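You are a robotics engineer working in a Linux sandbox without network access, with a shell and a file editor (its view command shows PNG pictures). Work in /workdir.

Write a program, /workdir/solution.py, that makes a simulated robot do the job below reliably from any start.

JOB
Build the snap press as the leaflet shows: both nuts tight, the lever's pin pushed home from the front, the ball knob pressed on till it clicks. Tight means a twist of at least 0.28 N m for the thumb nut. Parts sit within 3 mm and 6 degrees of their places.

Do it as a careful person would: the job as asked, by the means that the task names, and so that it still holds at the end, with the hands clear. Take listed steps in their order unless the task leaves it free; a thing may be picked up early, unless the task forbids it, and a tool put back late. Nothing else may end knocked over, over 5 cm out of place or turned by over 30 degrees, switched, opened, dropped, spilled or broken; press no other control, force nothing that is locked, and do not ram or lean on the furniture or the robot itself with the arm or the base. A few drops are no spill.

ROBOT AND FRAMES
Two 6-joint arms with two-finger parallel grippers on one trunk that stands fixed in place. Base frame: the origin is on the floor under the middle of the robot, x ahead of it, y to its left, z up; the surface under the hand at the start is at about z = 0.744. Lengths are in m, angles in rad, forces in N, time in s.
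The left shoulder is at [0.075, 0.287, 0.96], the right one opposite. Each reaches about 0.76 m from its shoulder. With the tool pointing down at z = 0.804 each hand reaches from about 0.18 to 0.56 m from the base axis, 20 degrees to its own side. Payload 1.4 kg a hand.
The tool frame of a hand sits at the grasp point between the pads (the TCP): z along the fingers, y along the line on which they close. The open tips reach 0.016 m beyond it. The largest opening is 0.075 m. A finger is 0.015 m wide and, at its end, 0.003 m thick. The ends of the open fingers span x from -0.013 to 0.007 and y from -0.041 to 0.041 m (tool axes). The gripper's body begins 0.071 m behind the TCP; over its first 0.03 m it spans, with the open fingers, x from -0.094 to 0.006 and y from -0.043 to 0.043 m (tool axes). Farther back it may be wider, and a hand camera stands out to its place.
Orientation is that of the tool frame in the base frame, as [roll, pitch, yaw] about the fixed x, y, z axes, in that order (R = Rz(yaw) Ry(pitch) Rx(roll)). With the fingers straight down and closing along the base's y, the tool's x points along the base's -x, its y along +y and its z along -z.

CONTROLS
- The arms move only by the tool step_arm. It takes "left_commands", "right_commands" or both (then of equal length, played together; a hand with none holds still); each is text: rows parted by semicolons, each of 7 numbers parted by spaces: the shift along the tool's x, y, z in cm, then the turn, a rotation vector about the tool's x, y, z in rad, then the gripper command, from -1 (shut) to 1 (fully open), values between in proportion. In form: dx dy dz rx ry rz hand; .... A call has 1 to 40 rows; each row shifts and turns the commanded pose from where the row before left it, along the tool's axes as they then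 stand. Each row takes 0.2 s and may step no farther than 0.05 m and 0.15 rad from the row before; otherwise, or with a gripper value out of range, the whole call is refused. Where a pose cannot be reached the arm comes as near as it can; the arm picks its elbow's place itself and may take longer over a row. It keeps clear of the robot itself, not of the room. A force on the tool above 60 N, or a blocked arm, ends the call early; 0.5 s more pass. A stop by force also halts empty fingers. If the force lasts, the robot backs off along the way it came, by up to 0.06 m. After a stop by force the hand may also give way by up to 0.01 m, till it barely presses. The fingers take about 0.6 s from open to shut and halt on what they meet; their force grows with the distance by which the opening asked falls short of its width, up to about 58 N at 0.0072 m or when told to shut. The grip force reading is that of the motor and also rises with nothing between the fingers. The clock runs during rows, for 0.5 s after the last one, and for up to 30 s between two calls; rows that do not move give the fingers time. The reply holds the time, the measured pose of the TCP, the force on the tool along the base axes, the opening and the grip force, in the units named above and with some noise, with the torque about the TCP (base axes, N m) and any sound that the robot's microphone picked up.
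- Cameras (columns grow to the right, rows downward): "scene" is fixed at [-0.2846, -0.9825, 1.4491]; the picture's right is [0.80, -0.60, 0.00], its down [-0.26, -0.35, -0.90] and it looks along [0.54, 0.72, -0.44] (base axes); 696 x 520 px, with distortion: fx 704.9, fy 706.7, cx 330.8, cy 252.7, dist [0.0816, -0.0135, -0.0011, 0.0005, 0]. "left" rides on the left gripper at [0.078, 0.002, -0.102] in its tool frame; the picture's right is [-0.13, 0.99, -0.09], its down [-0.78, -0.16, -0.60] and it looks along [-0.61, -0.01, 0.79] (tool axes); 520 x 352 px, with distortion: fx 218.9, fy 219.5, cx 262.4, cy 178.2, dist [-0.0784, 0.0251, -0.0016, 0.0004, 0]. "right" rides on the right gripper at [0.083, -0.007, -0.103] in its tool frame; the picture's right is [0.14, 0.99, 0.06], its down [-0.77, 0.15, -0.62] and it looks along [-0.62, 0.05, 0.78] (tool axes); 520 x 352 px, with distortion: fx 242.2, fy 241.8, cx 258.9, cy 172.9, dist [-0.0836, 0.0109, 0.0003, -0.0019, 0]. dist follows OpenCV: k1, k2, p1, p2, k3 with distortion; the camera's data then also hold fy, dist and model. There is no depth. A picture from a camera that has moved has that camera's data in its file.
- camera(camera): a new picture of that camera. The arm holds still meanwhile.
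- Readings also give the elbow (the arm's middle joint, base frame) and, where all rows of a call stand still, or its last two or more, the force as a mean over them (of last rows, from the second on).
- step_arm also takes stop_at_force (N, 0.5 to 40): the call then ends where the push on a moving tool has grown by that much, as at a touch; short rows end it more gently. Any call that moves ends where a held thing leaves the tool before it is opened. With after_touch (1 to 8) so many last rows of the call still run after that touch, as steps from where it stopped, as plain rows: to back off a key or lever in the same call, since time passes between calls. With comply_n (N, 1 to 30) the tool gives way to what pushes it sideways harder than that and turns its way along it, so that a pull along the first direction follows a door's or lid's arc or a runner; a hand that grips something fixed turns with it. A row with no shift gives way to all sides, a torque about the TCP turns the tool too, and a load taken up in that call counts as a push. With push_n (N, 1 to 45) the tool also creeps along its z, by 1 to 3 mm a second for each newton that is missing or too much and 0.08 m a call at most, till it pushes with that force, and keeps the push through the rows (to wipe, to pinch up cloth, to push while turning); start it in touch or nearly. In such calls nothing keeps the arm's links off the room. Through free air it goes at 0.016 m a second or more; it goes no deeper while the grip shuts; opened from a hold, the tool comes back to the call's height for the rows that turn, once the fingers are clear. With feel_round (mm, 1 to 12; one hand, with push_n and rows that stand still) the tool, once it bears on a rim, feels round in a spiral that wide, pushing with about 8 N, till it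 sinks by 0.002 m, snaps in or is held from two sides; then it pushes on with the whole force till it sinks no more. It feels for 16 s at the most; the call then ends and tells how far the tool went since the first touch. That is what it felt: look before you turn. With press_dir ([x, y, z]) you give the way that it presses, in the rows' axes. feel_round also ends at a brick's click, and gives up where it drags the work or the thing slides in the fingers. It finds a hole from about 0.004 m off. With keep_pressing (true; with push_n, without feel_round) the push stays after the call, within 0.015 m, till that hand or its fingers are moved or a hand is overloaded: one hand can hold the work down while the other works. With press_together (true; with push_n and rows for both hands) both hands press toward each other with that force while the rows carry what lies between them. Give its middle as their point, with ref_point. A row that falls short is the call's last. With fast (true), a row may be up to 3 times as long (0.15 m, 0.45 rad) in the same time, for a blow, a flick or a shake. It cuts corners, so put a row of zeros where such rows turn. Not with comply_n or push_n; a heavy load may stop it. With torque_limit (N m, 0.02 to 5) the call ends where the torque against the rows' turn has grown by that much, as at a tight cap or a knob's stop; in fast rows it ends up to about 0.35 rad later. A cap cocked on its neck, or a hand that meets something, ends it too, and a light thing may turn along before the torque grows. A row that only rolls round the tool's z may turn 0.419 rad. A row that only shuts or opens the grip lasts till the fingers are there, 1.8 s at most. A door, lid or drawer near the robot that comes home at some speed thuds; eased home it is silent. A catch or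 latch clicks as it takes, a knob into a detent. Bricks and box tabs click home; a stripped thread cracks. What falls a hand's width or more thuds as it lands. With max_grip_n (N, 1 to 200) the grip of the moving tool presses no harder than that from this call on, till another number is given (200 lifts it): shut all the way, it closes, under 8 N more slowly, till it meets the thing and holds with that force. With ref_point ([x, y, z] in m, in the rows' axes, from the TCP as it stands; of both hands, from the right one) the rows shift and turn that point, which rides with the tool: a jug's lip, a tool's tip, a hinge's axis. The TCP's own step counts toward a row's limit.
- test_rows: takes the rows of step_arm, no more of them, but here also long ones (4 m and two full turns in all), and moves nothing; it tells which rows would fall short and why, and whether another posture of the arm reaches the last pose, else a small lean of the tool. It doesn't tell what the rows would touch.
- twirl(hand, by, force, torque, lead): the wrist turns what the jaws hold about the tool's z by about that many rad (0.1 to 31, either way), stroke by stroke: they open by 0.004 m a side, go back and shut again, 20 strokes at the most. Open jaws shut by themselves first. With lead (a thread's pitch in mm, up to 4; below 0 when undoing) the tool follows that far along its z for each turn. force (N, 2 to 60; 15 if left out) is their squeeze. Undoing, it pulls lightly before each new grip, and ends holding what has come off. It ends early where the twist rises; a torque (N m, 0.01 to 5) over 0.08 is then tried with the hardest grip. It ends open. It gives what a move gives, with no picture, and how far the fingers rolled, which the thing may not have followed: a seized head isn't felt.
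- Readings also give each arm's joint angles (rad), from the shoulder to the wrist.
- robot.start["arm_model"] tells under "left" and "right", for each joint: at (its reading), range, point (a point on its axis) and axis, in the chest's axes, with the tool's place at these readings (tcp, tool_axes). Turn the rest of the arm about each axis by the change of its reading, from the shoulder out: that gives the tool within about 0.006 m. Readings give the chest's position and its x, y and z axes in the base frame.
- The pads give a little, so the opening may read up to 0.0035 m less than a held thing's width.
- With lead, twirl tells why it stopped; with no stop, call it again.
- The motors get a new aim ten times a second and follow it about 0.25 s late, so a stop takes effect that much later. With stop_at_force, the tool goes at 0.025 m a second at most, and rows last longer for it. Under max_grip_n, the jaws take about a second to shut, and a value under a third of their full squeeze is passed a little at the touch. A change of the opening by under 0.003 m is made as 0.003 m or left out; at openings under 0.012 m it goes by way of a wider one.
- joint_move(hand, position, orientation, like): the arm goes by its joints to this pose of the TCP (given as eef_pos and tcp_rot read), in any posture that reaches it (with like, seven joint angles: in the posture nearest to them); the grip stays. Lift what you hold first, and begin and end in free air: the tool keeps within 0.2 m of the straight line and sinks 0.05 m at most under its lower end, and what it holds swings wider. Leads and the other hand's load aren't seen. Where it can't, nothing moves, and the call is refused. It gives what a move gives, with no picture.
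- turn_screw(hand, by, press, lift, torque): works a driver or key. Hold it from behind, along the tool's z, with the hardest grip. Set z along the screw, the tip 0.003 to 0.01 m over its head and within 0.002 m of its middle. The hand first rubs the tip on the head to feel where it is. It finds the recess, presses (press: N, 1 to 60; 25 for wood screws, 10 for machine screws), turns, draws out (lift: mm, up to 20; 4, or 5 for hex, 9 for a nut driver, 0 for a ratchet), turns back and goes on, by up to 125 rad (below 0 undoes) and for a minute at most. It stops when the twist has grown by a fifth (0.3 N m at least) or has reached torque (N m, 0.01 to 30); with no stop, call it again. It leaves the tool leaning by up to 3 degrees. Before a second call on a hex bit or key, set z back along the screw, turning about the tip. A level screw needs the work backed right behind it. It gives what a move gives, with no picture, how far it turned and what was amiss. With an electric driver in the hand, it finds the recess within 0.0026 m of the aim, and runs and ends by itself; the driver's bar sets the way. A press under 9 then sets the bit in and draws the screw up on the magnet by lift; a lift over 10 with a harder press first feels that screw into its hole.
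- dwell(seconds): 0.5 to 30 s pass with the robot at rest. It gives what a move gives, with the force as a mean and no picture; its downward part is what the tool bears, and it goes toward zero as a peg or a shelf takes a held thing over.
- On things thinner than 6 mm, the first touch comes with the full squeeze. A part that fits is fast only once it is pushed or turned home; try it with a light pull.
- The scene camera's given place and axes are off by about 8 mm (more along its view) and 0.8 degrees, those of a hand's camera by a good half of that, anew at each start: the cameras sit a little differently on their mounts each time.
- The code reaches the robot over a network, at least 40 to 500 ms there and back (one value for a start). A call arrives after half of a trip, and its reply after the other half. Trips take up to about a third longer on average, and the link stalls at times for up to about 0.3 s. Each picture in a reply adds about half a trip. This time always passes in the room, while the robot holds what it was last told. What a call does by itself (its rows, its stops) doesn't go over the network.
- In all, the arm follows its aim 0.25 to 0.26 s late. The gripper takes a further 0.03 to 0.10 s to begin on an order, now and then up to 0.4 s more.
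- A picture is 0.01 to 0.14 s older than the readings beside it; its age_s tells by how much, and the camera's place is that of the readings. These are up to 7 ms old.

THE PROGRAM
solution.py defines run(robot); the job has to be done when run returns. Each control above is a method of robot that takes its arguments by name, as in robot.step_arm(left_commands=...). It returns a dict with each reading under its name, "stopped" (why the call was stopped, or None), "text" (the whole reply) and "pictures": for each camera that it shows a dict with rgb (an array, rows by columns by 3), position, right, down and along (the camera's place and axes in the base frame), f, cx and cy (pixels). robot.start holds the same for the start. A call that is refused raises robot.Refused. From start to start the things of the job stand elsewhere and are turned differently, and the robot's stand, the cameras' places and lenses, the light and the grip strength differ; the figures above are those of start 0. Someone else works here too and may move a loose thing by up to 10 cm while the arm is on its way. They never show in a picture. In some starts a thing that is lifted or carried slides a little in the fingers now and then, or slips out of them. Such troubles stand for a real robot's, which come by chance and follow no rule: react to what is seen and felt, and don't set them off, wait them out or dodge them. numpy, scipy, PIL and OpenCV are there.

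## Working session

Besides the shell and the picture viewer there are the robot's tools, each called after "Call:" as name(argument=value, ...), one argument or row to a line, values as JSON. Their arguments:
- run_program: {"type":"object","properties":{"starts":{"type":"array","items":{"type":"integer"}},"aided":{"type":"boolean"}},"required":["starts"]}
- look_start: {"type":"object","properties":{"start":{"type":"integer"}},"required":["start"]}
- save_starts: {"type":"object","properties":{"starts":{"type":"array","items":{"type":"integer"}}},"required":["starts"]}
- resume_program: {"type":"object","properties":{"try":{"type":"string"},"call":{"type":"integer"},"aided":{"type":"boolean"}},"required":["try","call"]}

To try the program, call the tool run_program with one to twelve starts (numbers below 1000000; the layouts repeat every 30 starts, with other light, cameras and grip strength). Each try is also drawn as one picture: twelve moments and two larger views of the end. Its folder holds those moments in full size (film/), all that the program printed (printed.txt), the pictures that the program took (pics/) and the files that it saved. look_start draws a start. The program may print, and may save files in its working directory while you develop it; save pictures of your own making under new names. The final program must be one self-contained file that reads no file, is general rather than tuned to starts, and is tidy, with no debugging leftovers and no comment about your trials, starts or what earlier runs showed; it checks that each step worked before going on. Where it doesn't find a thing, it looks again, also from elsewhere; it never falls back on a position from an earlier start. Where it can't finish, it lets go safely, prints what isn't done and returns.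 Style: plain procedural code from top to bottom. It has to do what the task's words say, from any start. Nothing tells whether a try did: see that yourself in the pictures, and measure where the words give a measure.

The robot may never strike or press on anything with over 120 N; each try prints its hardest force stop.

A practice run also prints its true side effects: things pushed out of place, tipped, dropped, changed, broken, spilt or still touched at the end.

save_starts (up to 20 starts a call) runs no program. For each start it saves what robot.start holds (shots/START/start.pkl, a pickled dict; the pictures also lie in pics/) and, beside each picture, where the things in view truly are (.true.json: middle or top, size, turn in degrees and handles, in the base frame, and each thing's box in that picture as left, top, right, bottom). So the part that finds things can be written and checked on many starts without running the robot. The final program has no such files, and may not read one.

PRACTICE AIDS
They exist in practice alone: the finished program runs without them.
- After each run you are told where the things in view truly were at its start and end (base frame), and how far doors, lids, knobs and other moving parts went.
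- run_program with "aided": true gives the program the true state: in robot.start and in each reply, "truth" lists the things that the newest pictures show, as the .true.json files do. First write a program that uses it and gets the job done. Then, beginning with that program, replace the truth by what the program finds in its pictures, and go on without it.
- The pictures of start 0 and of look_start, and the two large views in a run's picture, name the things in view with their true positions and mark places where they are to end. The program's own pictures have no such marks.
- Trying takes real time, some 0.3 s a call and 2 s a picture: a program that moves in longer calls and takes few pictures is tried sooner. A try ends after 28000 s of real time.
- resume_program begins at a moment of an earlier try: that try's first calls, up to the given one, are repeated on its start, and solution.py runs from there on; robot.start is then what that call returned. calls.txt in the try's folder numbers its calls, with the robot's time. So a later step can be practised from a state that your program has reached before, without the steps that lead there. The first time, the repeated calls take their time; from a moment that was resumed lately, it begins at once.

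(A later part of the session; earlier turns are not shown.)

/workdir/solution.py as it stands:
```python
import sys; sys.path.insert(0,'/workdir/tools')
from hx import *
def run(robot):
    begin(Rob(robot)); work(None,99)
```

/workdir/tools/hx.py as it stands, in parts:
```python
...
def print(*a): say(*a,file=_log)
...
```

Call:
run_program(
  starts=[150,134,140,177,158,114,115,116,118,121,124,125],
)

```text
start 150: the program ran to its end; ended at 2085 s after 1007 calls; force stops 0; side effects: none; picture: runs/055_start150/film.png
truly, at the start (base frame, m): die table middle [0.597, 0.305, 0.751], turned -5.0 degrees; edge fence middle [0.438, -0.405, 0.757], turned 146.0 degrees; lower die middle [0.462, -0.139, 0.778], turned -177.0 degrees; return spring middle [0.35, -0.187, 0.791], turned -85.0 degrees; return spring middle [0.359, -0.294, 0.791], turned -85.0 degrees; guide bar middle [0.271, 0.33, 0.768], turned 93.0 degrees; ram middle [0.437, -0.247, 0.796], turned -131.0 degrees; press head middle [0.544, 0.371, 0.758], turned 93.0 degrees; press lever middle [0.356, 0.339, 0.771], turned 48.0 degrees; pivot pin middle [0.45, -0.193, 0.772], turned -35.0 degrees; thumb nut middle [0.355, -0.24, 0.773], turned -68.0 degrees; thumb nut middle [0.364, -0.347, 0.773], turned -134.0 degrees; ball knob middle [0.293, -0.218, 0.759], turned -75.0 degrees; peg board middle [0.357, -0.267, 0.758], turned -85.0 degrees; pin rack middle [0.45, -0.193, 0.761], turned -103.0 degrees; leaflet middle [0.605, 0.029, 0.871], turned -89.0 degrees
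truly, at the end (base frame, m): die table middle [0.385, 0.015, 0.768], turned -88.0 degrees; edge fence middle [0.423, 0.016, 0.774], turned -88.0 degrees; lower die middle [0.385, 0.014, 0.774], turned 175.0 degrees; return spring middle [0.383, 0.082, 0.785], turned -59.0 degrees; return spring middle [0.388, -0.052, 0.785], turned -112.0 degrees; guide bar middle [0.385, 0.015, 0.815], turned -88.0 degrees; ram middle [0.385, 0.015, 0.838], turned -99.0 degrees; press head middle [0.385, 0.015, 0.871], turned -88.0 degrees; press lever middle [0.384, 0.063, 0.886], turned 90.0 degrees; pivot pin middle [0.381, -0.008, 0.889], turned -88.0 degrees; thumb nut middle [0.383, 0.081, 0.863], turned -135.0 degrees; thumb nut middle [0.387, -0.052, 0.863], turned -76.0 degrees; ball knob middle [0.382, 0.138, 0.883], turned -3.0 degrees; peg board middle [0.357, -0.267, 0.758], turned -85.0 degrees; parts board middle [0.366, 0.322, 0.753], turned -85.0 degrees; tension disc middle [0.336, -0.486, 0.77], turned -73.0 degrees
BUILT
2228

start 134: the program ran to its end; ended at 1477 s after 854 calls; force stops 0; side effects: none; picture: runs/055_start134/film.png
truly, at the start (base frame, m): die table middle [0.602, 0.356, 0.747], turned 54.0 degrees; edge fence middle [0.581, -0.231, 0.753], turned 169.0 degrees; lower die middle [0.446, -0.085, 0.774], turned -128.0 degrees; return spring middle [0.356, -0.09, 0.787], turned -88.0 degrees; return spring middle [0.359, -0.198, 0.787], turned -88.0 degrees; guide bar middle [0.299, 0.4, 0.765], turned 72.0 degrees; ram middle [0.441, -0.197, 0.792], turned 59.0 degrees; press head middle [0.483, 0.446, 0.784], turned 136.0 degrees; press lever middle [0.379, 0.397, 0.766], turned -95.0 degrees; pivot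 pin middle [0.443, -0.141, 0.768], turned 176.0 degrees; thumb nut middle [0.357, -0.144, 0.769], turned 91.0 degrees; thumb nut middle [0.36, -0.252, 0.769], turned 56.0 degrees; ball knob middle [0.274, -0.124, 0.755], turned 147.0 degrees; peg board middle [0.358, -0.171, 0.754], turned -88.0 degrees; pin rack middle [0.443, -0.141, 0.757], turned -93.0 degrees; tension disc middle [0.369, -0.378, 0.765], turned -109.0 degrees
truly, at the end (base frame, m): die table middle [0.398, 0.083, 0.764], turned -91.0 degrees; edge fence middle [0.436, 0.082, 0.77], turned -91.0 degrees; return spring middle [0.396, 0.015, 0.782], turned -133.0 degrees; return spring middle [0.4, 0.15, 0.782], turned -66.0 degrees; guide bar middle [0.398, 0.083, 0.812], turned -91.0 degrees; ram middle [0.398, 0.083, 0.835], turned 79.0 degrees; press head middle [0.398, 0.084, 0.869], turned -91.0 degrees; press lever middle [0.399, 0.132, 0.884], turned 89.0 degrees; pivot pin middle [0.392, 0.061, 0.887], turned 89.0 degrees; thumb nut middle [0.399, 0.151, 0.86], turned 115.0 degrees; thumb nut middle [0.397, 0.015, 0.86], turned 122.0 degrees; ball knob middle [0.4, 0.209, 0.882], turned 5.0 degrees; tension disc middle [0.369, -0.378, 0.765], turned -109.0 degrees; cone spring middle [0.351, -0.429, 0.771], turned -109.0 degrees; felt washer middle [0.423, -0.397, 0.765], turned -109.0 degrees; tension nut middle [0.406, -0.448, 0.769], turned -109.0 degrees
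BUILT
1692

start 140: the program ran to its end; ended at 2269 s after 1211 calls; force stops 0; side effects: none; picture: runs/055_start140/film.png
truly, at the start (base frame, m): die table middle [0.61, 0.469, 0.751], turned -66.0 degrees; edge fence middle [0.638, -0.217, 0.757], turned 143.0 degrees; lower die middle [0.444, -0.095, 0.778], turned -164.0 degrees; return spring middle [0.336, -0.063, 0.791], turned -75.0 degrees; return spring middle [0.365, -0.167, 0.791], turned -75.0 degrees; guide bar middle [0.294, 0.325, 0.767], turned 79.0 degrees; ram middle [0.484, -0.199, 0.796], turned -177.0 degrees; press head middle [0.457, 0.459, 0.776], turned -143.0 degrees; press lever middle [0.364, 0.37, 0.77], turned -91.0 degrees; pivot pin middle [0.464, -0.147, 0.772], turned 138.0 degrees; thumb nut middle [0.351, -0.115, 0.773], turned 118.0 degrees; thumb nut middle [0.379, -0.219, 0.773], turned -11.0 degrees; ball knob middle [0.407, 0.009, 0.759], turned -67.0 degrees; cone spring middle [0.353, -0.374, 0.777], turned -79.0 degrees; tension disc middle [0.343, -0.317, 0.771], turned -79.0 degrees; tension nut middle [0.415, -0.363, 0.775], turned -79.0 degrees
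truly, at the end (base frame, m): die table middle [0.393, 0.144, 0.768], turned -88.0 degrees; edge fence middle [0.431, 0.145, 0.774], turned -88.0 degrees; lower die middle [0.394, 0.144, 0.774], turned -120.0 degrees; return spring middle [0.396, 0.076, 0.785], turned -50.0 degrees; return spring middle [0.391, 0.21, 0.785], turned -74.0 degrees; guide bar middle [0.393, 0.143, 0.815], turned -88.0 degrees; ram middle [0.394, 0.143, 0.838], turned -133.0 degrees; press head middle [0.394, 0.143, 0.872], turned -88.0 degrees; press lever middle [0.392, 0.192, 0.887], turned -85.0 degrees; pivot pin middle [0.389, 0.12, 0.89], turned 92.0 degrees; thumb nut middle [0.391, 0.211, 0.864], turned -64.0 degrees; thumb nut middle [0.396, 0.076, 0.864], turned -103.0 degrees; ball knob middle [0.389, 0.267, 0.884], turned 6.0 degrees; cone spring middle [0.353, -0.374, 0.777], turned -79.0 degrees; tension disc middle [0.343, -0.317, 0.771], turned -79.0 degrees; tension nut middle [0.415, -0.363, 0.775], turned -79.0 degrees
BUILT
2544

start 177: the program ran to its end; ended at 1602 s after 944 calls; force stops 0; side effects: none; picture: runs/055_start177/film.png
truly, at the start (base frame, m): die table middle [0.327, 0.272, 0.739], turned -6.0 degrees; edge fence middle [0.584, -0.18, 0.745], turned -16.0 degrees; lower die middle [0.48, -0.164, 0.766], turned 11.0 degrees; return spring middle [0.364, -0.032, 0.78], turned -94.0 degrees; return spring middle [0.357, -0.141, 0.78], turned -94.0 degrees; guide bar middle [0.339, 0.453, 0.755], turned 92.0 degrees; ram middle [0.428, -0.265, 0.785], turned -158.0 degrees; press head middle [0.402, 0.063, 0.778], turned -30.0 degrees; press lever middle [0.417, 0.419, 0.756], turned 69.0 degrees; pivot pin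 middle [0.454, -0.214, 0.761], turned -136.0 degrees; thumb nut middle [0.361, -0.087, 0.762], turned -88.0 degrees; thumb nut middle [0.354, -0.196, 0.762], turned -96.0 degrees; ball knob middle [0.26, -0.164, 0.747], turned -10.0 degrees; peg board middle [0.359, -0.114, 0.746], turned -94.0 degrees; pin rack middle [0.454, -0.214, 0.75], turned -117.0 degrees; tension disc middle [0.323, -0.392, 0.757], turned -129.0 degrees
truly, at the end (base frame, m): die table middle [0.403, 0.102, 0.757], turned -90.0 degrees; edge fence middle [0.442, 0.101, 0.763], turned 90.0 degrees; lower die middle [0.404, 0.102, 0.762], turned 101.0 degrees; return spring middle [0.404, 0.033, 0.774], turned -99.0 degrees; return spring middle [0.404, 0.17, 0.774], turned -91.0 degrees; guide bar middle [0.404, 0.102, 0.804], turned -90.0 degrees; ram middle [0.404, 0.102, 0.828], turned -122.0 degrees; press head middle [0.404, 0.102, 0.862], turned -90.0 degrees; press lever middle [0.404, 0.151, 0.878], turned 92.0 degrees; pivot pin middle [0.398, 0.079, 0.88], turned -90.0 degrees; thumb nut middle [0.404, 0.17, 0.854], turned 114.0 degrees; thumb nut middle [0.404, 0.033, 0.854], turned 132.0 degrees; ball knob middle [0.404, 0.228, 0.874], turned -179.0 degrees; tension disc middle [0.323, -0.392, 0.757], turned -129.0 degrees; cone spring middle [0.29, -0.434, 0.763], turned -129.0 degrees; felt washer middle [0.368, -0.428, 0.757], turned -129.0 degrees
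BUILT
1825

start 158: the program ran to its end; ended at 1945 s after 1049 calls; force stops 0; side effects: none; picture: runs/055_start158/film.png
truly, at the start (base frame, m): die table middle [0.638, 0.301, 0.752], turned -10.0 degrees; edge fence middle [0.593, -0.401, 0.758], turned -149.0 degrees; lower die middle [0.502, -0.236, 0.78], turned -93.0 degrees; return spring middle [0.422, -0.183, 0.794], turned -105.0 degrees; return spring middle [0.394, -0.29, 0.794], turned -105.0 degrees; guide bar middle [0.341, 0.297, 0.769], turned 89.0 degrees; ram middle [0.513, -0.35, 0.798], turned -127.0 degrees; press head middle [0.635, 0.298, 0.788], turned -109.0 degrees; press lever middle [0.433, 0.298, 0.772], turned 110.0 degrees; pivot pin middle [0.507, -0.293, 0.774], turned -154.0 degrees; thumb nut middle [0.408, -0.236, 0.775], turned 44.0 degrees; thumb nut middle [0.379, -0.343, 0.775], turned -123.0 degrees; ball knob middle [0.308, -0.218, 0.76], turned -87.0 degrees; peg board middle [0.401, -0.263, 0.759], turned -105.0 degrees; parts board middle [0.425, 0.28, 0.754], turned -91.0 degrees; pin rack middle [0.507, -0.293, 0.763], turned -85.0 degrees
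truly, at the end (base frame, m): die table middle [0.455, -0.021, 0.77], turned -91.0 degrees; edge fence middle [0.494, -0.022, 0.776], turned -91.0 degrees; lower die middle [0.455, -0.022, 0.776], turned -45.0 degrees; return spring middle [0.456, 0.047, 0.788], turned -85.0 degrees; return spring middle [0.455, -0.091, 0.788], turned -4.0 degrees; guide bar middle [0.455, -0.022, 0.818], turned -91.0 degrees; ram middle [0.455, -0.022, 0.842], turned -101.0 degrees; press head middle [0.456, -0.021, 0.877], turned -91.0 degrees; press lever middle [0.456, 0.029, 0.893], turned 87.0 degrees; pivot pin middle [0.449, -0.045, 0.895], turned 89.0 degrees; thumb nut middle [0.456, 0.048, 0.868], turned 138.0 degrees; thumb nut middle [0.454, -0.091, 0.868], turned 12.0 degrees; ball knob middle [0.457, 0.106, 0.889], turned -3.0 degrees; peg board middle [0.401, -0.263, 0.759], turned -105.0 degrees; parts board middle [0.425, 0.28, 0.754], turned -91.0 degrees; tension disc middle [0.393, -0.499, 0.77], turned -120.0 degrees
BUILT
2046

start 114: the program ran to its end; ended at 1791 s after 1011 calls; force stops 0; side effects: none; picture: runs/055_start114/film.png
truly, at the start (base frame, m): die table middle [0.678, 0.345, 0.749], turned 178.0 degrees; edge fence middle [0.662, -0.305, 0.755], turned -30.0 degrees; lower die middle [0.528, -0.189, 0.776], turned -139.0 degrees; return spring middle [0.442, -0.124, 0.79], turned -87.0 degrees; return spring middle [0.447, -0.234, 0.79], turned -87.0 degrees; guide bar middle [0.372, 0.262, 0.767], turned -52.0 degrees; ram middle [0.559, -0.299, 0.795], turned 99.0 degrees; press head middle [0.548, 0.389, 0.781], turned 177.0 degrees; press lever middle [0.438, 0.333, 0.769], turned -51.0 degrees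; pivot pin middle [0.543, -0.244, 0.771], turned 58.0 degrees; thumb nut middle [0.445, -0.179, 0.772], turned -35.0 degrees; thumb nut middle [0.45, -0.289, 0.772], turned -164.0 degrees; ball knob middle [0.372, -0.1, 0.757], turned 17.0 degrees; cone spring middle [0.433, -0.469, 0.775], turned -100.0 degrees; tension disc middle [0.443, -0.412, 0.769], turned -100.0 degrees; tension nut middle [0.494, -0.48, 0.773], turned -100.0 degrees
truly, at the end (base frame, m): die table middle [0.484, 0.063, 0.766], turned 91.0 degrees; edge fence middle [0.523, 0.064, 0.773], turned -89.0 degrees; lower die middle [0.484, 0.063, 0.772], turned -162.0 degrees; return spring middle [0.486, -0.006, 0.784], turned 112.0 degrees; return spring middle [0.482, 0.132, 0.784], turned -51.0 degrees; guide bar middle [0.484, 0.063, 0.814], turned -89.0 degrees; ram middle [0.484, 0.063, 0.838], turned 145.0 degrees; press head middle [0.484, 0.064, 0.872], turned -88.0 degrees; press lever middle [0.483, 0.113, 0.888], turned 96.0 degrees; pivot pin middle [0.479, 0.04, 0.891], turned -89.0 degrees; thumb nut middle [0.483, 0.132, 0.864], turned 85.0 degrees; thumb nut middle [0.486, -0.006, 0.864], turned -10.0 degrees; ball knob middle [0.481, 0.191, 0.885], turned -177.0 degrees; tension disc middle [0.443, -0.412, 0.769], turned -100.0 degrees; cone spring middle [0.433, -0.469, 0.775], turned -100.0 degrees; parts board middle [0.447, 0.323, 0.751], turned -50.0 degrees
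BUILT
1928

start 115: the program ran to its end; ended at 1639 s after 1004 calls; force stops 0; side effects: none; picture: runs/055_start115/film.png
truly, at the start (base frame, m): die table middle [0.703, 0.229, 0.746], turned 16.0 degrees; edge fence middle [0.281, -0.393, 0.752], turned -5.0 degrees; lower die middle [0.458, -0.305, 0.773], turned -155.0 degrees; return spring middle [0.378, -0.236, 0.786], turned -94.0 degrees; return spring middle [0.37, -0.342, 0.786], turned -94.0 degrees; guide bar middle [0.34, 0.204, 0.764], turned 76.0 degrees; ram middle [0.467, -0.415, 0.791], turned 121.0 degrees; press head middle [0.573, 0.271, 0.777], turned -128.0 degrees; press lever middle [0.423, 0.209, 0.766], turned -110.0 degrees; pivot pin middle [0.463, -0.36, 0.768], turned -93.0 degrees; thumb nut middle [0.374, -0.289, 0.769], turned -48.0 degrees; thumb nut middle [0.366, -0.395, 0.769], turned 27.0 degrees; ball knob middle [0.316, -0.295, 0.754], turned -91.0 degrees; peg board middle [0.372, -0.315, 0.753], turned -94.0 degrees; pin rack middle [0.463, -0.36, 0.757], turned -85.0 degrees; felt washer middle [0.343, -0.549, 0.767], turned -52.0 degrees
truly, at the end (base frame, m): die table middle [0.437, -0.048, 0.763], turned -97.0 degrees; edge fence middle [0.474, -0.053, 0.77], turned 83.0 degrees; lower die middle [0.437, -0.048, 0.769], turned -164.0 degrees; return spring middle [0.445, 0.018, 0.781], turned 97.0 degrees; return spring middle [0.429, -0.115, 0.781], turned -161.0 degrees; guide bar middle [0.437, -0.048, 0.81], turned 83.0 degrees; ram middle [0.437, -0.048, 0.833], turned 167.0 degrees; press head middle [0.436, -0.048, 0.867], turned -97.0 degrees; press lever middle [0.442, -0.001, 0.882], turned 87.0 degrees;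 pivot pin middle [0.428, -0.071, 0.884], turned -97.0 degrees; thumb nut middle [0.445, 0.019, 0.858], turned 6.0 degrees; thumb nut middle [0.429, -0.114, 0.858], turned 123.0 degrees; ball knob middle [0.45, 0.074, 0.879], turned -9.0 degrees; peg board middle [0.372, -0.315, 0.753], turned -94.0 degrees; pin rack middle [0.463, -0.36, 0.757], turned -85.0 degrees; parts board middle [0.414, 0.198, 0.749], turned -110.0 degrees
BUILT
1886

start 116: the program ran to its end; ended at 1741 s after 978 calls; force stops 0; side effects: none; picture: runs/055_start116/film.png
truly, at the start (base frame, m): die table middle [0.613, 0.577, 0.754], turned -44.0 degrees; edge fence middle [0.676, -0.167, 0.76], turned 6.0 degrees; lower die middle [0.511, -0.029, 0.78], turned -156.0 degrees; return spring middle [0.425, -0.033, 0.793], turned -79.0 degrees; return spring middle [0.445, -0.136, 0.793], turned -79.0 degrees; guide bar middle [0.313, 0.458, 0.771], turned 71.0 degrees; ram middle [0.525, -0.137, 0.798], turned 148.0 degrees; press head middle [0.353, 0.29, 0.775], turned -178.0 degrees; press lever middle [0.433, 0.457, 0.774], turned 98.0 degrees; pivot pin middle [0.518, -0.083, 0.775], turned -31.0 degrees; thumb nut middle [0.435, -0.084, 0.776], turned -85.0 degrees; thumb nut middle [0.455, -0.188, 0.776], turned 155.0 degrees; ball knob middle [0.354, -0.091, 0.762], turned -107.0 degrees; cone spring middle [0.467, -0.382, 0.781], turned -65.0 degrees; tension disc middle [0.442, -0.328, 0.775], turned -65.0 degrees; peg board middle [0.483, -0.342, 0.763], turned -65.0 degrees
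truly, at the end (base frame, m): die table middle [0.458, 0.157, 0.771], turned 93.0 degrees; edge fence middle [0.494, 0.159, 0.777], turned 93.0 degrees; lower die middle [0.458, 0.156, 0.776], turned -128.0 degrees; return spring middle [0.462, 0.091, 0.788], turned -68.0 degrees; return spring middle [0.455, 0.222, 0.788], turned 49.0 degrees; guide bar middle [0.459, 0.157, 0.817], turned -87.0 degrees; ram middle [0.459, 0.156, 0.84], turned 177.0 degrees; press head middle [0.459, 0.156, 0.873], turned -87.0 degrees; press lever middle [0.456, 0.204, 0.888], turned -83.0 degrees; pivot pin middle [0.455, 0.134, 0.89], turned 93.0 degrees; thumb nut middle [0.454, 0.222, 0.864], turned -117.0 degrees; thumb nut middle [0.462, 0.091, 0.864], turned -144.0 degrees; ball knob middle [0.451, 0.278, 0.885], turned 3.0 degrees; tension disc middle [0.442, -0.328, 0.775], turned -65.0 degrees; cone spring middle [0.467, -0.382, 0.781], turned -65.0 degrees; felt washer middle [0.499, -0.302, 0.775], turned -65.0 degrees
BUILT
1855

start 118: the program ran to its end; ended at 1418 s after 864 calls; force stops 0; side effects: none; picture: runs/055_start118/film.png
truly, at the start (base frame, m): die table middle [0.642, 0.254, 0.743], turned 0.0 degrees; edge fence middle [0.616, -0.46, 0.749], turned -12.0 degrees; lower die middle [0.47, -0.229, 0.77], turned 3.0 degrees; return spring middle [0.394, -0.249, 0.784], turned -99.0 degrees; return spring middle [0.376, -0.358, 0.784], turned -99.0 degrees; guide bar middle [0.305, 0.223, 0.759], turned 84.0 degrees; ram middle [0.507, -0.336, 0.789], turned -34.0 degrees; press head middle [0.632, 0.306, 0.775], turned 85.0 degrees; press lever middle [0.394, 0.233, 0.762], turned -96.0 degrees; pivot pin middle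 [0.488, -0.282, 0.765], turned 4.0 degrees; thumb nut middle [0.385, -0.304, 0.766], turned -156.0 degrees; thumb nut middle [0.367, -0.412, 0.766], turned 42.0 degrees; ball knob middle [0.311, -0.282, 0.751], turned -7.0 degrees; peg board middle [0.381, -0.331, 0.75], turned -99.0 degrees; pin rack middle [0.488, -0.282, 0.753], turned -71.0 degrees; parts board middle [0.391, 0.214, 0.745], turned -96.0 degrees
truly, at the end (base frame, m): die table middle [0.426, -0.045, 0.76], turned -91.0 degrees; lower die middle [0.426, -0.046, 0.766], turned -9.0 degrees; return spring middle [0.427, 0.023, 0.778], turned 90.0 degrees; return spring middle [0.424, -0.115, 0.778], turned -111.0 degrees; guide bar middle [0.426, -0.046, 0.808], turned 89.0 degrees; ram middle [0.426, -0.046, 0.832], turned 1.0 degrees; press head middle [0.425, -0.046, 0.866], turned -91.0 degrees; press lever middle [0.425, 0.003, 0.882], turned 91.0 degrees; pivot pin middle [0.419, -0.07, 0.885], turned -91.0 degrees; thumb nut middle [0.427, 0.023, 0.858], turned 34.0 degrees; thumb nut middle [0.424, -0.114, 0.858], turned -88.0 degrees; ball knob middle [0.426, 0.08, 0.879], turned -178.0 degrees; peg board middle [0.381, -0.331, 0.75], turned -99.0 degrees; parts board middle [0.391, 0.214, 0.745], turned -96.0 degrees; pin rack middle [0.488, -0.283, 0.753], turned -71.0 degrees; tension disc middle [0.387, -0.55, 0.76], turned -148.0 degrees
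BUILT
1629

start 121: the program ran to its end; ended at 1935 s after 985 calls; force stops 0; side effects: none; picture: runs/055_start121/film.png
truly, at the start (base frame, m): die table middle [0.696, 0.461, 0.74], turned 12.0 degrees; edge fence middle [0.77, -0.101, 0.747], turned 31.0 degrees; lower die middle [0.593, -0.131, 0.768], turned 127.0 degrees; return spring middle [0.47, -0.046, 0.782], turned -81.0 degrees; return spring middle [0.486, -0.157, 0.782], turned -81.0 degrees; guide bar middle [0.33, 0.428, 0.758], turned -80.0 degrees; ram middle [0.574, -0.245, 0.787], turned 176.0 degrees; press head middle [0.4, 0.186, 0.772], turned -50.0 degrees; press lever middle [0.443, 0.444, 0.761], turned 126.0 degrees; pivot pin middle [0.583, -0.188, 0.763], turned -139.0 degrees; thumb nut middle [0.478, -0.102, 0.764], turned 85.0 degrees; thumb nut middle [0.495, -0.212, 0.764], turned -119.0 degrees; ball knob middle [0.396, -0.119, 0.749], turned -78.0 degrees; cone spring middle [0.475, -0.435, 0.765], turned -102.0 degrees; tension disc middle [0.487, -0.381, 0.759], turned -102.0 degrees; tension nut middle [0.533, -0.448, 0.763], turned -102.0 degrees
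truly, at the end (base frame, m): die table middle [0.505, 0.139, 0.758], turned -84.0 degrees; edge fence middle [0.543, 0.144, 0.765], turned -84.0 degrees; lower die middle [0.505, 0.14, 0.764], turned 89.0 degrees; return spring middle [0.512, 0.071, 0.776], turned -72.0 degrees; return spring middle [0.498, 0.21, 0.776], turned -42.0 degrees; guide bar middle [0.504, 0.14, 0.807], turned 96.0 degrees; ram middle [0.504, 0.14, 0.831], turned -136.0 degrees; press head middle [0.504, 0.14, 0.866], turned -84.0 degrees; press lever middle [0.499, 0.19, 0.882], turned 98.0 degrees; pivot pin middle [0.5, 0.116, 0.885], turned 97.0 degrees; thumb nut middle [0.497, 0.209, 0.858], turned -173.0 degrees; thumb nut middle [0.511, 0.07, 0.858], turned -18.0 degrees; ball knob middle [0.491, 0.268, 0.879], turned 4.0 degrees; tension disc middle [0.487, -0.381, 0.759], turned -102.0 degrees; cone spring middle [0.475, -0.435, 0.765], turned -102.0 degrees; peg board middle [0.51, -0.415, 0.748], turned -102.0 degrees
BUILT
2040

start 124: the program ran to its end; ended at 1933 s after 1032 calls; force stops 0; side effects: none; picture: runs/055_start124/film.png
truly, at the start (base frame, m): die table middle [0.772, 0.32, 0.738], turned 53.0 degrees; edge fence middle [0.624, -0.344, 0.744], turned 57.0 degrees; lower die middle [0.554, -0.257, 0.765], turned -144.0 degrees; return spring middle [0.45, -0.207, 0.778], turned -99.0 degrees; return spring middle [0.432, -0.314, 0.778], turned -99.0 degrees; guide bar middle [0.429, 0.3, 0.755], turned -91.0 degrees; ram middle [0.545, -0.369, 0.783], turned 31.0 degrees; press head middle [0.466, 0.158, 0.77], turned 82.0 degrees; press lever middle [0.517, 0.281, 0.758], turned 138.0 degrees; pivot pin middle [0.55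, -0.313, 0.759], turned -89.0 degrees; thumb nut middle [0.441, -0.261, 0.76], turned 59.0 degrees; thumb nut middle [0.424, -0.367, 0.76], turned 101.0 degrees; ball knob middle [0.371, -0.185, 0.746], turned -110.0 degrees; cone spring middle [0.401, -0.56, 0.765], turned -119.0 degrees; tension disc middle [0.43, -0.508, 0.758], turned -119.0 degrees; tension nut middle [0.456, -0.59, 0.762], turned -119.0 degrees
truly, at the end (base frame, m): die table middle [0.518, -0.038, 0.755], turned 85.0 degrees; edge fence middle [0.556, -0.04, 0.761], turned 85.0 degrees; lower die middle [0.519, -0.038, 0.761], turned -149.0 degrees; return spring middle [0.524, 0.029, 0.772], turned -58.0 degrees; return spring middle [0.514, -0.105, 0.772], turned 137.0 degrees; guide bar middle [0.519, -0.038, 0.802], turned 85.0 degrees; ram middle [0.519, -0.039, 0.825], turned 67.0 degrees; press head middle [0.518, -0.039, 0.859], turned -95.0 degrees; press lever middle [0.523, 0.01, 0.874], turned 87.0 degrees; pivot pin middle [0.511, -0.061, 0.877], turned -94.0 degrees; thumb nut middle [0.524, 0.029, 0.851], turned 161.0 degrees; thumb nut middle [0.513, -0.105, 0.851], turned -81.0 degrees; ball knob middle [0.529, 0.085, 0.871], turned -6.0 degrees; peg board middle [0.436, -0.287, 0.745], turned -99.0 degrees; tension disc middle [0.43, -0.508, 0.758], turned -119.0 degrees; parts board middle [0.518, 0.262, 0.74], turned -102.0 degrees
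BUILT
2120

start 125: the program ran to its end; ended at 1960 s after 922 calls; force stops 0; side effects: none; picture: runs/055_start125/film.png
truly, at the start (base frame, m): die table middle [0.73, 0.428, 0.744], turned 178.0 degrees; edge fence middle [0.337, -0.399, 0.75], turned 130.0 degrees; lower die middle [0.516, -0.176, 0.77], turned 54.0 degrees; return spring middle [0.434, -0.167, 0.784], turned -95.0 degrees; return spring middle [0.424, -0.274, 0.784], turned -95.0 degrees; guide bar middle [0.395, 0.351, 0.76], turned 92.0 degrees; ram middle [0.521, -0.287, 0.789], turned -22.0 degrees; press head middle [0.429, 0.157, 0.765], turned -151.0 degrees; press lever middle [0.478, 0.368, 0.762], turned -92.0 degrees; pivot pin middle [0.519, -0.231, 0.765], turned 46.0 degrees; thumb nut middle [0.429, -0.221, 0.766], turned -55.0 degrees; thumb nut middle [0.419, -0.328, 0.766], turned -78.0 degrees; ball knob middle [0.338, -0.164, 0.752], turned -51.0 degrees; tension disc middle [0.382, -0.505, 0.764], turned -39.0 degrees; felt washer middle [0.42, -0.457, 0.764], turned -39.0 degrees; cone spring middle [0.427, -0.541, 0.77], turned -39.0 degrees
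truly, at the end (base frame, m): die table middle [0.485, 0.046, 0.761], turned -94.0 degrees; lower die middle [0.485, 0.047, 0.767], turned -23.0 degrees; return spring middle [0.49, 0.113, 0.778], turned -70.0 degrees; return spring middle [0.481, -0.02, 0.778], turned 102.0 degrees; guide bar middle [0.485, 0.047, 0.808], turned -94.0 degrees; ram middle [0.485, 0.046, 0.831], turned 25.0 degrees; press head middle [0.485, 0.046, 0.864], turned -94.0 degrees; press lever middle [0.489, 0.094, 0.88], turned 85.0 degrees; pivot pin middle [0.478, 0.023, 0.882], turned -94.0 degrees; thumb nut middle [0.489, 0.113, 0.856], turned -16.0 degrees; thumb nut middle [0.481, -0.021, 0.856], turned -66.0 degrees; ball knob middle [0.494, 0.169, 0.877], turned -24.0 degrees; felt washer middle [0.42, -0.457, 0.764], turned -39.0 degrees; tension disc middle [0.382, -0.505, 0.764], turned -39.0 degrees; peg board middle [0.427, -0.247, 0.751], turned -95.0 degrees; parts board middle [0.473, 0.347, 0.746], turned -92.0 degrees
BUILT
2029
```

```bash
cd /workdir; ls runs/055_start150 | grep -v -E '^(a|c|s)[0-9]+' | head -20; ls tools | tr '\n' ' '
```

```text
calls.txt
film
film.png
log.txt
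pics
printed.txt
solution.py
__pycache__ boxpose.py bp2.py build.py cal.py chain.py crop.py d1.py d2.py dev.py drags.py driver.py ed.py ev.py f1.py f2.py f3.py ho.py hx.py i1.py i2.py kin.py lg.sh lib.py m1.py mc.py mcwhy.py mm.py mont.py names.py nuts.py p1.py p2.py par.sh pins.py pinshots.py pintrk.py res.py res2.py res3.py resume.sh seatwhy.py seg.sh shape.py show.py sum.py sv.py t1.py t2.py t3.py t3b.py t4.py t5.py t6.py tab.py top.py trk.py vis0.py why.py zoom.py 
```

```bash
cd /workdir; python - <<E
import numpy as np
D={150:((.385,.015,.871,-88),(.384,.063,.886),(.381,-.008,.889),(.382,.138,.883),.863),
134:((.398,.084,.869,-91),(.399,.132,.884),(.392,.061,.887),(.4,.209,.882),.86),
140:((.394,.143,.872,-88),(.392,.192,.887),(.389,.12,.89),(.389,.267,.884),.864),
177:((.404,.102,.862,-90),(.404,.151,.878),(.398,.079,.88),(.404,.228,.874),.854),
158:((.456,-.021,.877,-91),(.456,.029,.893),(.449,-.045,.895),(.457,.106,.889),.868),
114:((.484,.064,.872,-88.5),(.483,.113,.888),(.479,.04,.891),(.481,.191,.885),.864),
115:((.436,-.048,.867,-97),(.442,-.001,.882),(.428,-.071,.884),(.45,.074,.879),.858),
116:((.459,.156,.873,-87),(.456,.204,.888),(.455,.134,.89),(.451,.278,.885),.864),
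118:((.425,-.046,.866,-91),(.425,.003,.882),(.419,-.07,.885),(.426,.08,.879),.858),
121:((.504,.14,.866,-84),(.499,.19,.882),(.5,.116,.885),(.491,.268,.879),.858),
124:((.518,-.039,.859,-95),(.523,.01,.874),(.511,-.061,.877),(.529,.085,.871),.851),
125:((.485,.046,.864,-94),(.489,.094,.88),(.478,.023,.882),(.494,.169,.877),.856)}
for k,(h,l,p,kn,nz) in D.items():
    a=np.radians(h[3]+90); R=np.array([[np.cos(a),np.sin(a),0],[-np.sin(a),np.cos(a),0],[0,0,1]])
    f=lambda v:np.round(R@(np.array(v)-h[:3])*1000,1)
    print(k,'lever',f(l),'pin',f(p),'knob',f(kn),'nut',round((nz-h[2])*1000))
E
for s in 150 134 140 177 158 114 115 116 118 121 124 125; do echo "== $s"; grep -i -E 'trouble|failed|slipp|lost|again|fell|Setback' runs/055_start$s/log.txt | cut -c1-140 | head -8; cat runs/055_start$s/printed.txt | head -5 | cut -c1-150; done
```

```text
150 lever [ 0.7 48.  15. ] pin [ -4.8 -22.8  18. ] knob [  1.3 123.   12. ] nut -8
134 lever [ 0.2 48.  15. ] pin [ -5.6 -23.1  18. ] knob [ -0.2 125.   13. ] nut -9
140 lever [-0.3 49.  15. ] pin [ -5.8 -22.8  18. ] knob [ -0.7 124.1  12. ] nut -8
177 lever [ 0. 49. 16.] pin [ -6. -23.  18.] knob [  0. 126.  12.] nut -8
158 lever [-0.9 50.  16. ] pin [ -6.6 -24.1  18. ] knob [ -1.2 127.   12. ] nut -9
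114 lever [ 0.3 49.  16. ] pin [ -5.6 -23.9  19. ] knob [  0.3 127.   13. ] nut -8
115 lever [ 0.2 47.4 15. ] pin [ -5.1 -23.8  17. ] knob [ -1.  122.8  12. ] nut -9
116 lever [-0.5 48.1 15. ] pin [ -5.1 -21.8  17. ] knob [ -1.6 122.3  12. ] nut -9
118 lever [-0.9 49.  16. ] pin [ -5.6 -24.1  19. ] knob [ -1.2 126.   13. ] nut -8
121 lever [ 0.3 50.2 16. ] pin [ -6.5 -23.5  19. ] knob [  0.5 128.7  13. ] nut -8
124 lever [ 0.7 49.2 15. ] pin [ -5.1 -22.5  18. ] knob [  0.2 124.5  12. ] nut -8
125 lever [ 0.6 48.2 16. ] pin [ -5.4 -23.4  18. ] knob [  0.4 123.3  13. ] nut -8
== 150
Trying again: the nut 1 has turned in the fingers
Trying again: the nut 1 has turned in the fingers
Trying again: the nut 2 is not where it was
BUILT
2228
== 134
BUILT
1692
== 140
Trying again: the fence is not where it was
Trying again: the lever does not come to hand
Trying again: the lever does not come to hand
Trying again: the lever does not come to hand
BUILT
2544
== 177
BUILT
1825
== 158
Trying again: the head slipped out
Trying again: the die table is not where it was
Trying again: the spring 2 slipped out
Trying again: the guide bar slipped out
BUILT
2046
== 114
Trying again: the die table is not where it was
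BUILT
1928
== 115
Trying again: the lever lies the other way round
Trying again: the lever is not where it was
Trying again: the pin is not where it was
BUILT
1886
== 116
Trying again: the die table slipped out
Trying again: the spring 1 slipped out
Trying again: the head is not where it was
Trying again: the lever slipped out
BUILT
1855
== 118
BUILT
1629
== 121
Trying again: the fence is not where it was
Trying again: the guide bar is not where it was
BUILT
2040
== 124
BUILT
2120
== 125
BUILT
2029
```

```bash
cd /workdir; cat tools/build.py; sed -n 1,300p /tmp/sol_055.py
```

```text
"""build.py [OUT] : joins src/*.py into a stand-alone file without the development prints"""
import glob,re,sys,ast
KEEP=("'Trying again","'Stopped","'Not fitted","'The ")
out=[]
for f in sorted(glob.glob('/workdir/src/*.py')):
    lines=[]
    for l in open(f).read().strip('\n').split('\n'):
        t=l.strip()
        if t.startswith('print(') and not t[6:].startswith(KEEP): continue
        if "'jolted'" in t or t.endswith('# dev'): continue
        lines.append(l)
    out.append('\n'.join(lines))
s='\n\n\n'.join(out)+'\n'
ast.parse(s); assert 'rel(' not in s
open(sys.argv[1] if len(sys.argv)>1 else '/workdir/solution.py','w').write(s)
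print(len(s.split('\n')),'lines')
"""Builds the snap press with two arms, guided by the hand cameras.

The parts are modelled by their edges. A Kalman filter fits these edges to every picture and so
keeps track of the parts and of the errors of the arms' readings. Grasps and paths are searched
against the same models. Poses are 4 x 4 matrices; shapes are given in mm, all else is in m.
"""
import itertools
import re

import cv2
import numpy as np
from scipy.spatial import ConvexHull
from scipy.spatial.distance import cdist
from scipy.spatial.transform import Rotation

HANDS = ('left', 'right')
OTHER = {'left': 'right', 'right': 'left'}
DEG = np.pi / 180
MM = 0.001
EX, EY, EZ = np.eye(3)

# ---------------------------------------------------------------- poses


def pose(position=(0, 0, 0), rotvec=(0, 0, 0)):
    position, rotvec = np.broadcast_arrays(np.asarray(position, float), np.asarray(rotvec, float))
    out = np.zeros(position.shape[:-1] + (4, 4))
    out[..., :3, :3] = Rotation.from_rotvec(np.array(rotvec).reshape(-1, 3)).as_matrix().reshape(out[..., :3, :3].shape)
    out[..., :3, 3] = position
    out[..., 3, 3] = 1
    return out


def shift(x=0.0, y=0.0, z=0.0):
    return pose(np.stack(np.broadcast_arrays(x, y, z), -1))


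def turn(axis, degrees):
    return pose(rotvec=np.asarray(degrees, float)[..., None] * DEG * axis)


def inverse(frame):
    out = frame.copy()
    out[..., :3, :3] = np.swapaxes(frame[..., :3, :3], -1, -2)
    out[..., :3, 3:] = -out[..., :3, :3] @ frame[..., :3, 3:]
    return out


def apply(frame, points):
    return points @ np.swapaxes(frame[..., :3, :3], -1, -2) + frame[..., None, :3, 3]


def rotvec_of(frame):
    return Rotation.from_matrix(frame[..., :3, :3].reshape(-1, 3, 3)).as_rotvec().reshape(frame.shape[:-2] + (3,))


def nudged(frame, step):
    """Shifts a frame by step[:3] and turns it about its own origin by step[3:], in the outer axes."""
    out = pose(rotvec=step[..., 3:6]) @ frame
    out[..., :3, 3] = frame[..., :3, 3] + step[..., :3]
    return out


def difference(frame, start):
    """The step that nudges start into frame."""
    return np.concatenate([frame[..., :3, 3] - start[..., :3, 3], rotvec_of(frame @ inverse(start))], -1)


def length(vectors):
    return np.sqrt((vectors * vectors).sum(-1))


def unit(vectors):
    return vectors / (length(vectors)[..., None] + 1e-12)


def grid(*values):
    return [a.ravel() for a in np.meshgrid(*values, indexing='ij')]


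def best_apart(merit, marks, count):
    """The best entries whose marks lie at least 1 apart."""
    merit, chosen = merit.copy(), []
    while len(chosen) < count and merit.max() > -1:
        chosen.append(merit.argmax())
        merit[length(marks - marks[chosen[-1]]) < 1] = -1
    return chosen


def pointing(yaw=0.0, pitch=0.0, roll=0.0):
    """A tool that points down, then leans by pitch towards the heading yaw (degrees)."""
    return turn(EZ, yaw) @ turn(EY, 180 - np.asarray(pitch)) @ turn(EZ, roll)


# ---------------------------------------------------------------- the arms

FOOT = {'left': np.array([0.06, 0.3, 0.96]), 'right': np.array([0.06, -0.3, 0.96])}
LINKS = np.array([[0, 0, 0], [0.02, 0, 0], [0, 0, 0.264], [0.245, 0, 0.06], [0.0739, 0, 0], [0, 0, 0]])
AXES = np.array([EZ, EY, EY, EY, EZ, EX])
FLANGE = shift(0.1664, 0, -0.044) @ turn(EY, 90)
LOWEST = np.array([-2.5, -1.535, -1.535, -1.535, -1.535, -2.059])
HIGHEST = np.array([2.5, 2.059, 1.483, 1.535, 1.535, 2.059])
STRETCHED = -np.arctan2(0.245, 0.06)
STIFFNESS = np.array([80, 80, 80, 10, 10, 10])
FRICTION = np.array([0.0055, 0.011, 0.008, 0.004, 0.004, 0.006])
OPEN = 0.075


def joint_frames(hand, joints):
    """The frames of the six joints and of the tool."""
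    steps = pose(LINKS, joints[..., None] * AXES)
    frames = [pose(FOOT[hand]) @ steps[..., 0, :, :]]
    for k in range(1, 6):
        frames.append(frames[-1] @ steps[..., k, :, :])
    return frames + [frames[-1] @ FLANGE]


def tool_at(hand, joints):
    return joint_frames(hand, joints)[6]


def joints_for(hand, tool):
    """The joint angles that reach a tool pose; out of reach, the elbow comes out stretched."""
    wrist = tool @ inverse(FLANGE)
    place = wrist[..., :3, 3] - FOOT[hand]
    q1 = np.arctan2(place[..., 1], place[..., 0])
    rest = turn(EZ, -q1 / DEG) @ wrist
    pitch = np.arctan2(-rest[..., 2, 0], rest[..., 0, 0])
    q5 = np.arcsin(np.clip(rest[..., 1, 0], -1, 1))
    q6 = np.arctan2(-rest[..., 1, 2], rest[..., 1, 1])
    out = length(place[..., :2]) - LINKS[1, 0] - LINKS[4, 0] * np.cos(pitch)
    up = place[..., 2] + LINKS[4, 0] * np.sin(pitch)
    upper, fore = length(LINKS[2:4])
    bend = np.arccos(np.clip((out ** 2 + up ** 2 - upper ** 2 - fore ** 2) / (2 * upper * fore), -1, 1))
    q2 = np.arctan2(out, up) - np.arctan2(fore * np.sin(bend), upper + fore * np.cos(bend))
    q3 = bend + STRETCHED
    return np.stack([q1, q2, q3, pitch - q2 - q3, q5, q6], -1)


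def room_to_move(joints):
    """The angle left before a joint meets its stop or the elbow is all but stretched."""
    stops = np.minimum(joints - LOWEST, HIGHEST - joints).min(-1)
    return np.minimum(stops, (joints[..., 2] - STRETCHED - 0.3) / 2)


def jacobian(hand, joints):
    frames = np.array(joint_frames(hand, joints))
    axes = np.einsum('kij,kj->ki', frames[:6, :3, :3], AXES)
    return np.hstack([np.cross(axes, frames[6, :3, 3] - frames[:6, :3, 3]), axes]).T


def weight_torques(hand, joints):
    frames = np.array(joint_frames(hand, joints))
    at = frames[:, :3, 3]
    masses = ((1, 1.2, (at[1] + at[2]) / 2), (2, 0.85, (at[2] + at[3]) / 2), (3, 0.45, at[4]), (5, 1.0, (at[5] + at[6]) / 2))
    moments = np.zeros((6, 3))
    for link, mass, centre in masses:
        moments[:link + 1] += np.cross(centre - at[:link + 1], -9.81 * mass * EZ)
    return np.einsum('kij,kj,ki->k', frames[:6, :3, :3], AXES, moments)


# ---------------------------------------------------------------- shapes
# A piece is (solids, edges). A solid is (planes, centre, projector, radius): the inside of its
# planes and of a ball or cylinder. An edge row holds a point, the tangent, the normals of the two
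# faces, and the radius by which the outline of something round stands off from that point.


def edge_rows(points, tangents, first=(0, 0, 0), second=(0, 0, 0), radius=0.0):
    columns = np.broadcast_arrays(points, tangents, first, second)
    return np.hstack([*columns, np.full((len(columns[0]), 1), radius)])


def line(a, b, first=(0, 0, 0), second=(0, 0, 0), radius=0.0):
    a, b = np.array([a, b], float)
    count = int(np.clip(length(b - a) / 1.5, 1, 40))
    return edge_rows(a + np.outer((np.arange(count) + 0.5) / count, b - a), unit(b - a), first, second, radius)


def spokes(radius, axis):
    angles = np.linspace(0, 360, int(12 + 2.5 * radius), endpoint=False)
    return apply(turn(axis, angles), np.roll(axis, 1)[None])[:, 0]


def prism(corners):
    corners = np.array(list(corners), float)
    planes = np.unique(ConvexHull(corners).equations.round(6) + 0.0, axis=0)
    touches = np.abs(corners @ planes[:, :3].T + planes[:, 3]) < 0.01
    edges = []
    for i, j in itertools.combinations(range(len(planes)), 2):
        ends = corners[touches[:, i] & touches[:, j]]
        if len(ends) == 2:
            edges.append(line(*ends, planes[i, :3], planes[j, :3]))
    centre = corners.mean(0)
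    return [(planes, centre, np.eye(3), length(corners - centre).max())], edges


def box(xs, ys, zs):
    return prism(itertools.product(xs, ys, zs))


def rod(radius, span, at=(0, 0, 0), axis=EZ):
    ends, out = at + np.outer(span, axis), spokes(radius, axis)
    planes = np.array([[*-axis, ends[0] @ axis], [*axis, -ends[1] @ axis]])
    edges = [edge_rows(end + radius * out, np.cross(axis, out), cap[:3], out) for end, cap in zip(ends, planes)]
    edges += [line(*ends, radius=side * radius) for side in (-1, 1)]
    return [(planes, ends.mean(0), np.eye(3) - np.outer(axis, axis), radius)], edges


def bore(radius, span, at=(0, 0, 0), axis=EZ):
    out = spokes(radius, axis)
    return [], [edge_rows(at + level * axis + radius * out, np.cross(axis, out), side * axis, side * axis)
                for level, side in zip(span, (-1, 1))]


def window(half, span):
    corners = half * np.array([(1, 1), (-1, 1), (-1, -1), (1, -1)])
    return [], [line((*corners[k - 1], level), (*corners[k], level), side * EZ, side * EZ)
                for k in range(4) for level, side in zip(span, (-1, 1))]


def ball(radius, height):
    tangents = Rotation.random(48, 0).apply(EX)
    return [(np.array([[0, 0, -1, 0]]), height * EZ, np.eye(3), radius)], [edge_rows(height * EZ, tangents, radius=radius)]


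def distance_to(solids, points):
    """A lower bound of the distance; negative inside."""
    return np.min([np.maximum((points @ planes[:, :3].T + planes[:, 3]).max(-1), length((points - centre) @ projector) - radius)
                   for planes, centre, projector, radius in solids], 0)


def shape(colour, *pieces, painted=1):
    """The first solids have the colour. Short edges, which tell the most, tend to come first."""
    solids = [solid for piece in pieces for solid in piece[0]]
    lines = [rows for piece in pieces for rows in piece[1]]
    edges = np.vstack(lines)[np.argsort(np.hstack([RANDOM.exponential(len(rows) ** 0.7, len(rows)) for rows in lines]))]
    filled = sum(distance_to(solids, edges[:, :3] + a * edges[:, 6:9] + b * edges[:, 9:12]) < -0.05
                 for a, b in ((0.3, 0.3), (0.3, -0.3), (-0.3, 0.3)))
    edges = edges[(filled % 2 == 0) | (edges[:, 12] != 0)]
    girth = np.abs(edges[:, 12:]) * np.sqrt(np.maximum(1 - edges[:, 3:6] ** 2, 0))
    low, high = (edges[:, :3] - girth).min(0), (edges[:, :3] + girth).max(0)
    inside = low + (high - low) * (np.outer(np.arange(2000), [0.8192, 0.6710, 0.5497]) % 1)
    inside = inside[distance_to(solids[:painted], inside) < -1]
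    rim = np.c_[edges[:, :3], np.abs(edges[:, 12])]
    rim = rim[best_apart(length(rim - rim.mean(0)) + rim[:, 3], rim / (4 + length(high - low) / 15), 60)]
    return dict(colour=colour, solids=solids, edges=edges, low=low, high=high, rim=rim, inside=inside[:25], middle=inside.mean(0))


RANDOM = np.random.default_rng(0)
POSTS = [(0, 70, 0), (0, -70, 0)]
PIVOT = (0, -24, 47)
EASEL = shift(z=3) @ turn(EY, -60.4)
PRINTED = [((x, -204, 0), (x, 204, 0)) for x in (11, 99, 188, 276)] + [((11, y, 0), (276, y, 0)) for y in (-204, 204)]
SHAPES = {
    'base': shape('green', box((-47.5, 51), (-99.7, 99.7), (0, 17)), box((-12, 12), (-122, 122), (0, 7)),
                  box((-14, 14), (-14, 14), (17, 31)), bore(6.1, (17, 31)),
                  *[rod(7, (17, 102), at) for at in POSTS], *[rod(3.7, (102, 127), at) for at in POSTS],
                  rod(2.6, (17, 35), (39, 28, 0)), rod(2.6, (17, 35), (39, -28, 0))),
    'die table': shape('white', *[(box(xs, ys, (0, 14))[0], []) for side in (-1, 1) for xs, ys in (
                           ((-26, 26), (14.5 * side, 42 * side)), ((14.5 * side, 26 * side), (-42, 42)))],
                       ([], box((-26, 26), (-42, 42), (0, 14))[1]), window(14.5, (0, 14)), painted=4),
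    'lower die': shape('dark', rod(11, (0, 11)), rod(5.75, (-13, 0)), bore(8, (5, 11.3)), bore(4.6, (5, 11.3))),
    'fence': shape('yellow', box((-8, 8), (-42, 42), (0, 27)), bore(3.3, (0, 27), (0, 28, 0)), bore(3.3, (0, 27), (0, -28, 0))),
    'spring': shape('red', rod(10.2, (0, 50)), bore(7.7, (0, 50))),
    'guide bar': shape('white', box((-15, 15), (-88, 88), (0, 12)), bore(6.4, (0, 12)), *[bore(7.5, (0, 12), at) for at in POSTS]),
    'ram': shape('steel', rod(6, (8, 62)), rod(10, (0, 8)), rod(6, (-26, 0))),
    'head': shape('green', box((-15, 15), (-88, 88), (0, 14)), box((5.5, 12), (-37, -13), (14, 58)),
                  box((-12, -5.5), (-37, -13), (14, 58)), box((-5.5, 5.5), (-33.6, -13), (14, 37.5)), box((-5.5, 5.5), (-37, -33.6), (37.5, 50)),
                  bore(6.4, (0, 14)), bore(4.1, (-12, 12), PIVOT, EX), *[bore(4.4, (0, 14), at) for at in POSTS]),
    'nut': shape('dark', rod(13.4, (0, 13)), bore(5.9, (0, 13)), bore(4.3, (0, 13))),
    'lever': shape('dark', box((-5, 5), (-9, 110), (-9, 9)), bore(4.2, (-5, 5), axis=EX),
                   rod(5, (110, 133), axis=EY), rod(8, (133, 138), axis=EY), rod(5, (138, 158), axis=EY), painted=3),
    'pin': shape('yellow', rod(8.75, (0, 13.4)), rod(3.8, (-27, 0))),
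    'knob': shape('red', ball(16.6, 13.8), bore(9.2, (0,)), bore(5.4, (0,))),
    'rack': shape('wood', box((-28, 28), (-84, 84), (0, 36))),
    'peg board': shape('wood', box((-26, 26), (-108, 108), (0, 13.5))),
    'parts board': shape('wood', box((-114, 114), (-73, 73), (0, 6)), box((-114, 114), (43, 52.5), (6, 17.5)),
                         box((-114, 114), (-52.5, -43), (6, 17.5))),
    'other board': shape('wood', box((-57, 57), (-57, 57), (0, 13.5)), (box((-46, 46), (-46, 46), (13.5, 42))[0], [])),
    'leaflet': shape('paper', prism(apply(EASEL, np.transpose(grid((0, 308), (-214, 214), (-3, 0))))),
                     (box((6, 200), (-214, 214), (0, 6))[0], [line(*ends) for ends in apply(EASEL, np.array(PRINTED))])),
}
FINGER_RIM = np.array([(6.5, 0, 16), (6.5, 2.7, 16), (6.5, 5.3, 2), (6.5, 6.9, -8), (6.5, 10.4, -18), (6.5, 15.5, -30)])
FINGER = prism([(6, 0, 16), (-6, 0, 16), (6, 3, 16), (-6, 3, 16), (-50, 0, -45), (-50, 21, -45),
                (10, 0, -62), (10, 27, -62), (-56, 0, -62), (-56, 27, -62)])[0]
PALM = box((-94, 11), (-52, 52), (-190, -59))[0]


# ---------------------------------------------------------------- what is known
# A thing has a frame (in the room, or in the hand that holds it) and a size. An arm has errors:
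# 6 joint offsets, 4 sags, 6 for its foot, 7 that change as it moves, and 6 for its camera's mount.

ARM_DOUBT = np.r_[[0.02] * 3, [0.05] * 3, 0.001, 0.001, 0.005, 0.005, [0.006] * 3, [0.015] * 3,
                  0.002, [0.0005] * 3, [0.0025] * 3, [0.0045] * 3, [0.006] * 3]
PLAY = slice(16, 23)
REACH_DOUBT = np.r_[0, [0.01] * 3, [0.015] * 3]
BACKLASH = 0.003
arms = {}
things = {}
state = {}
```

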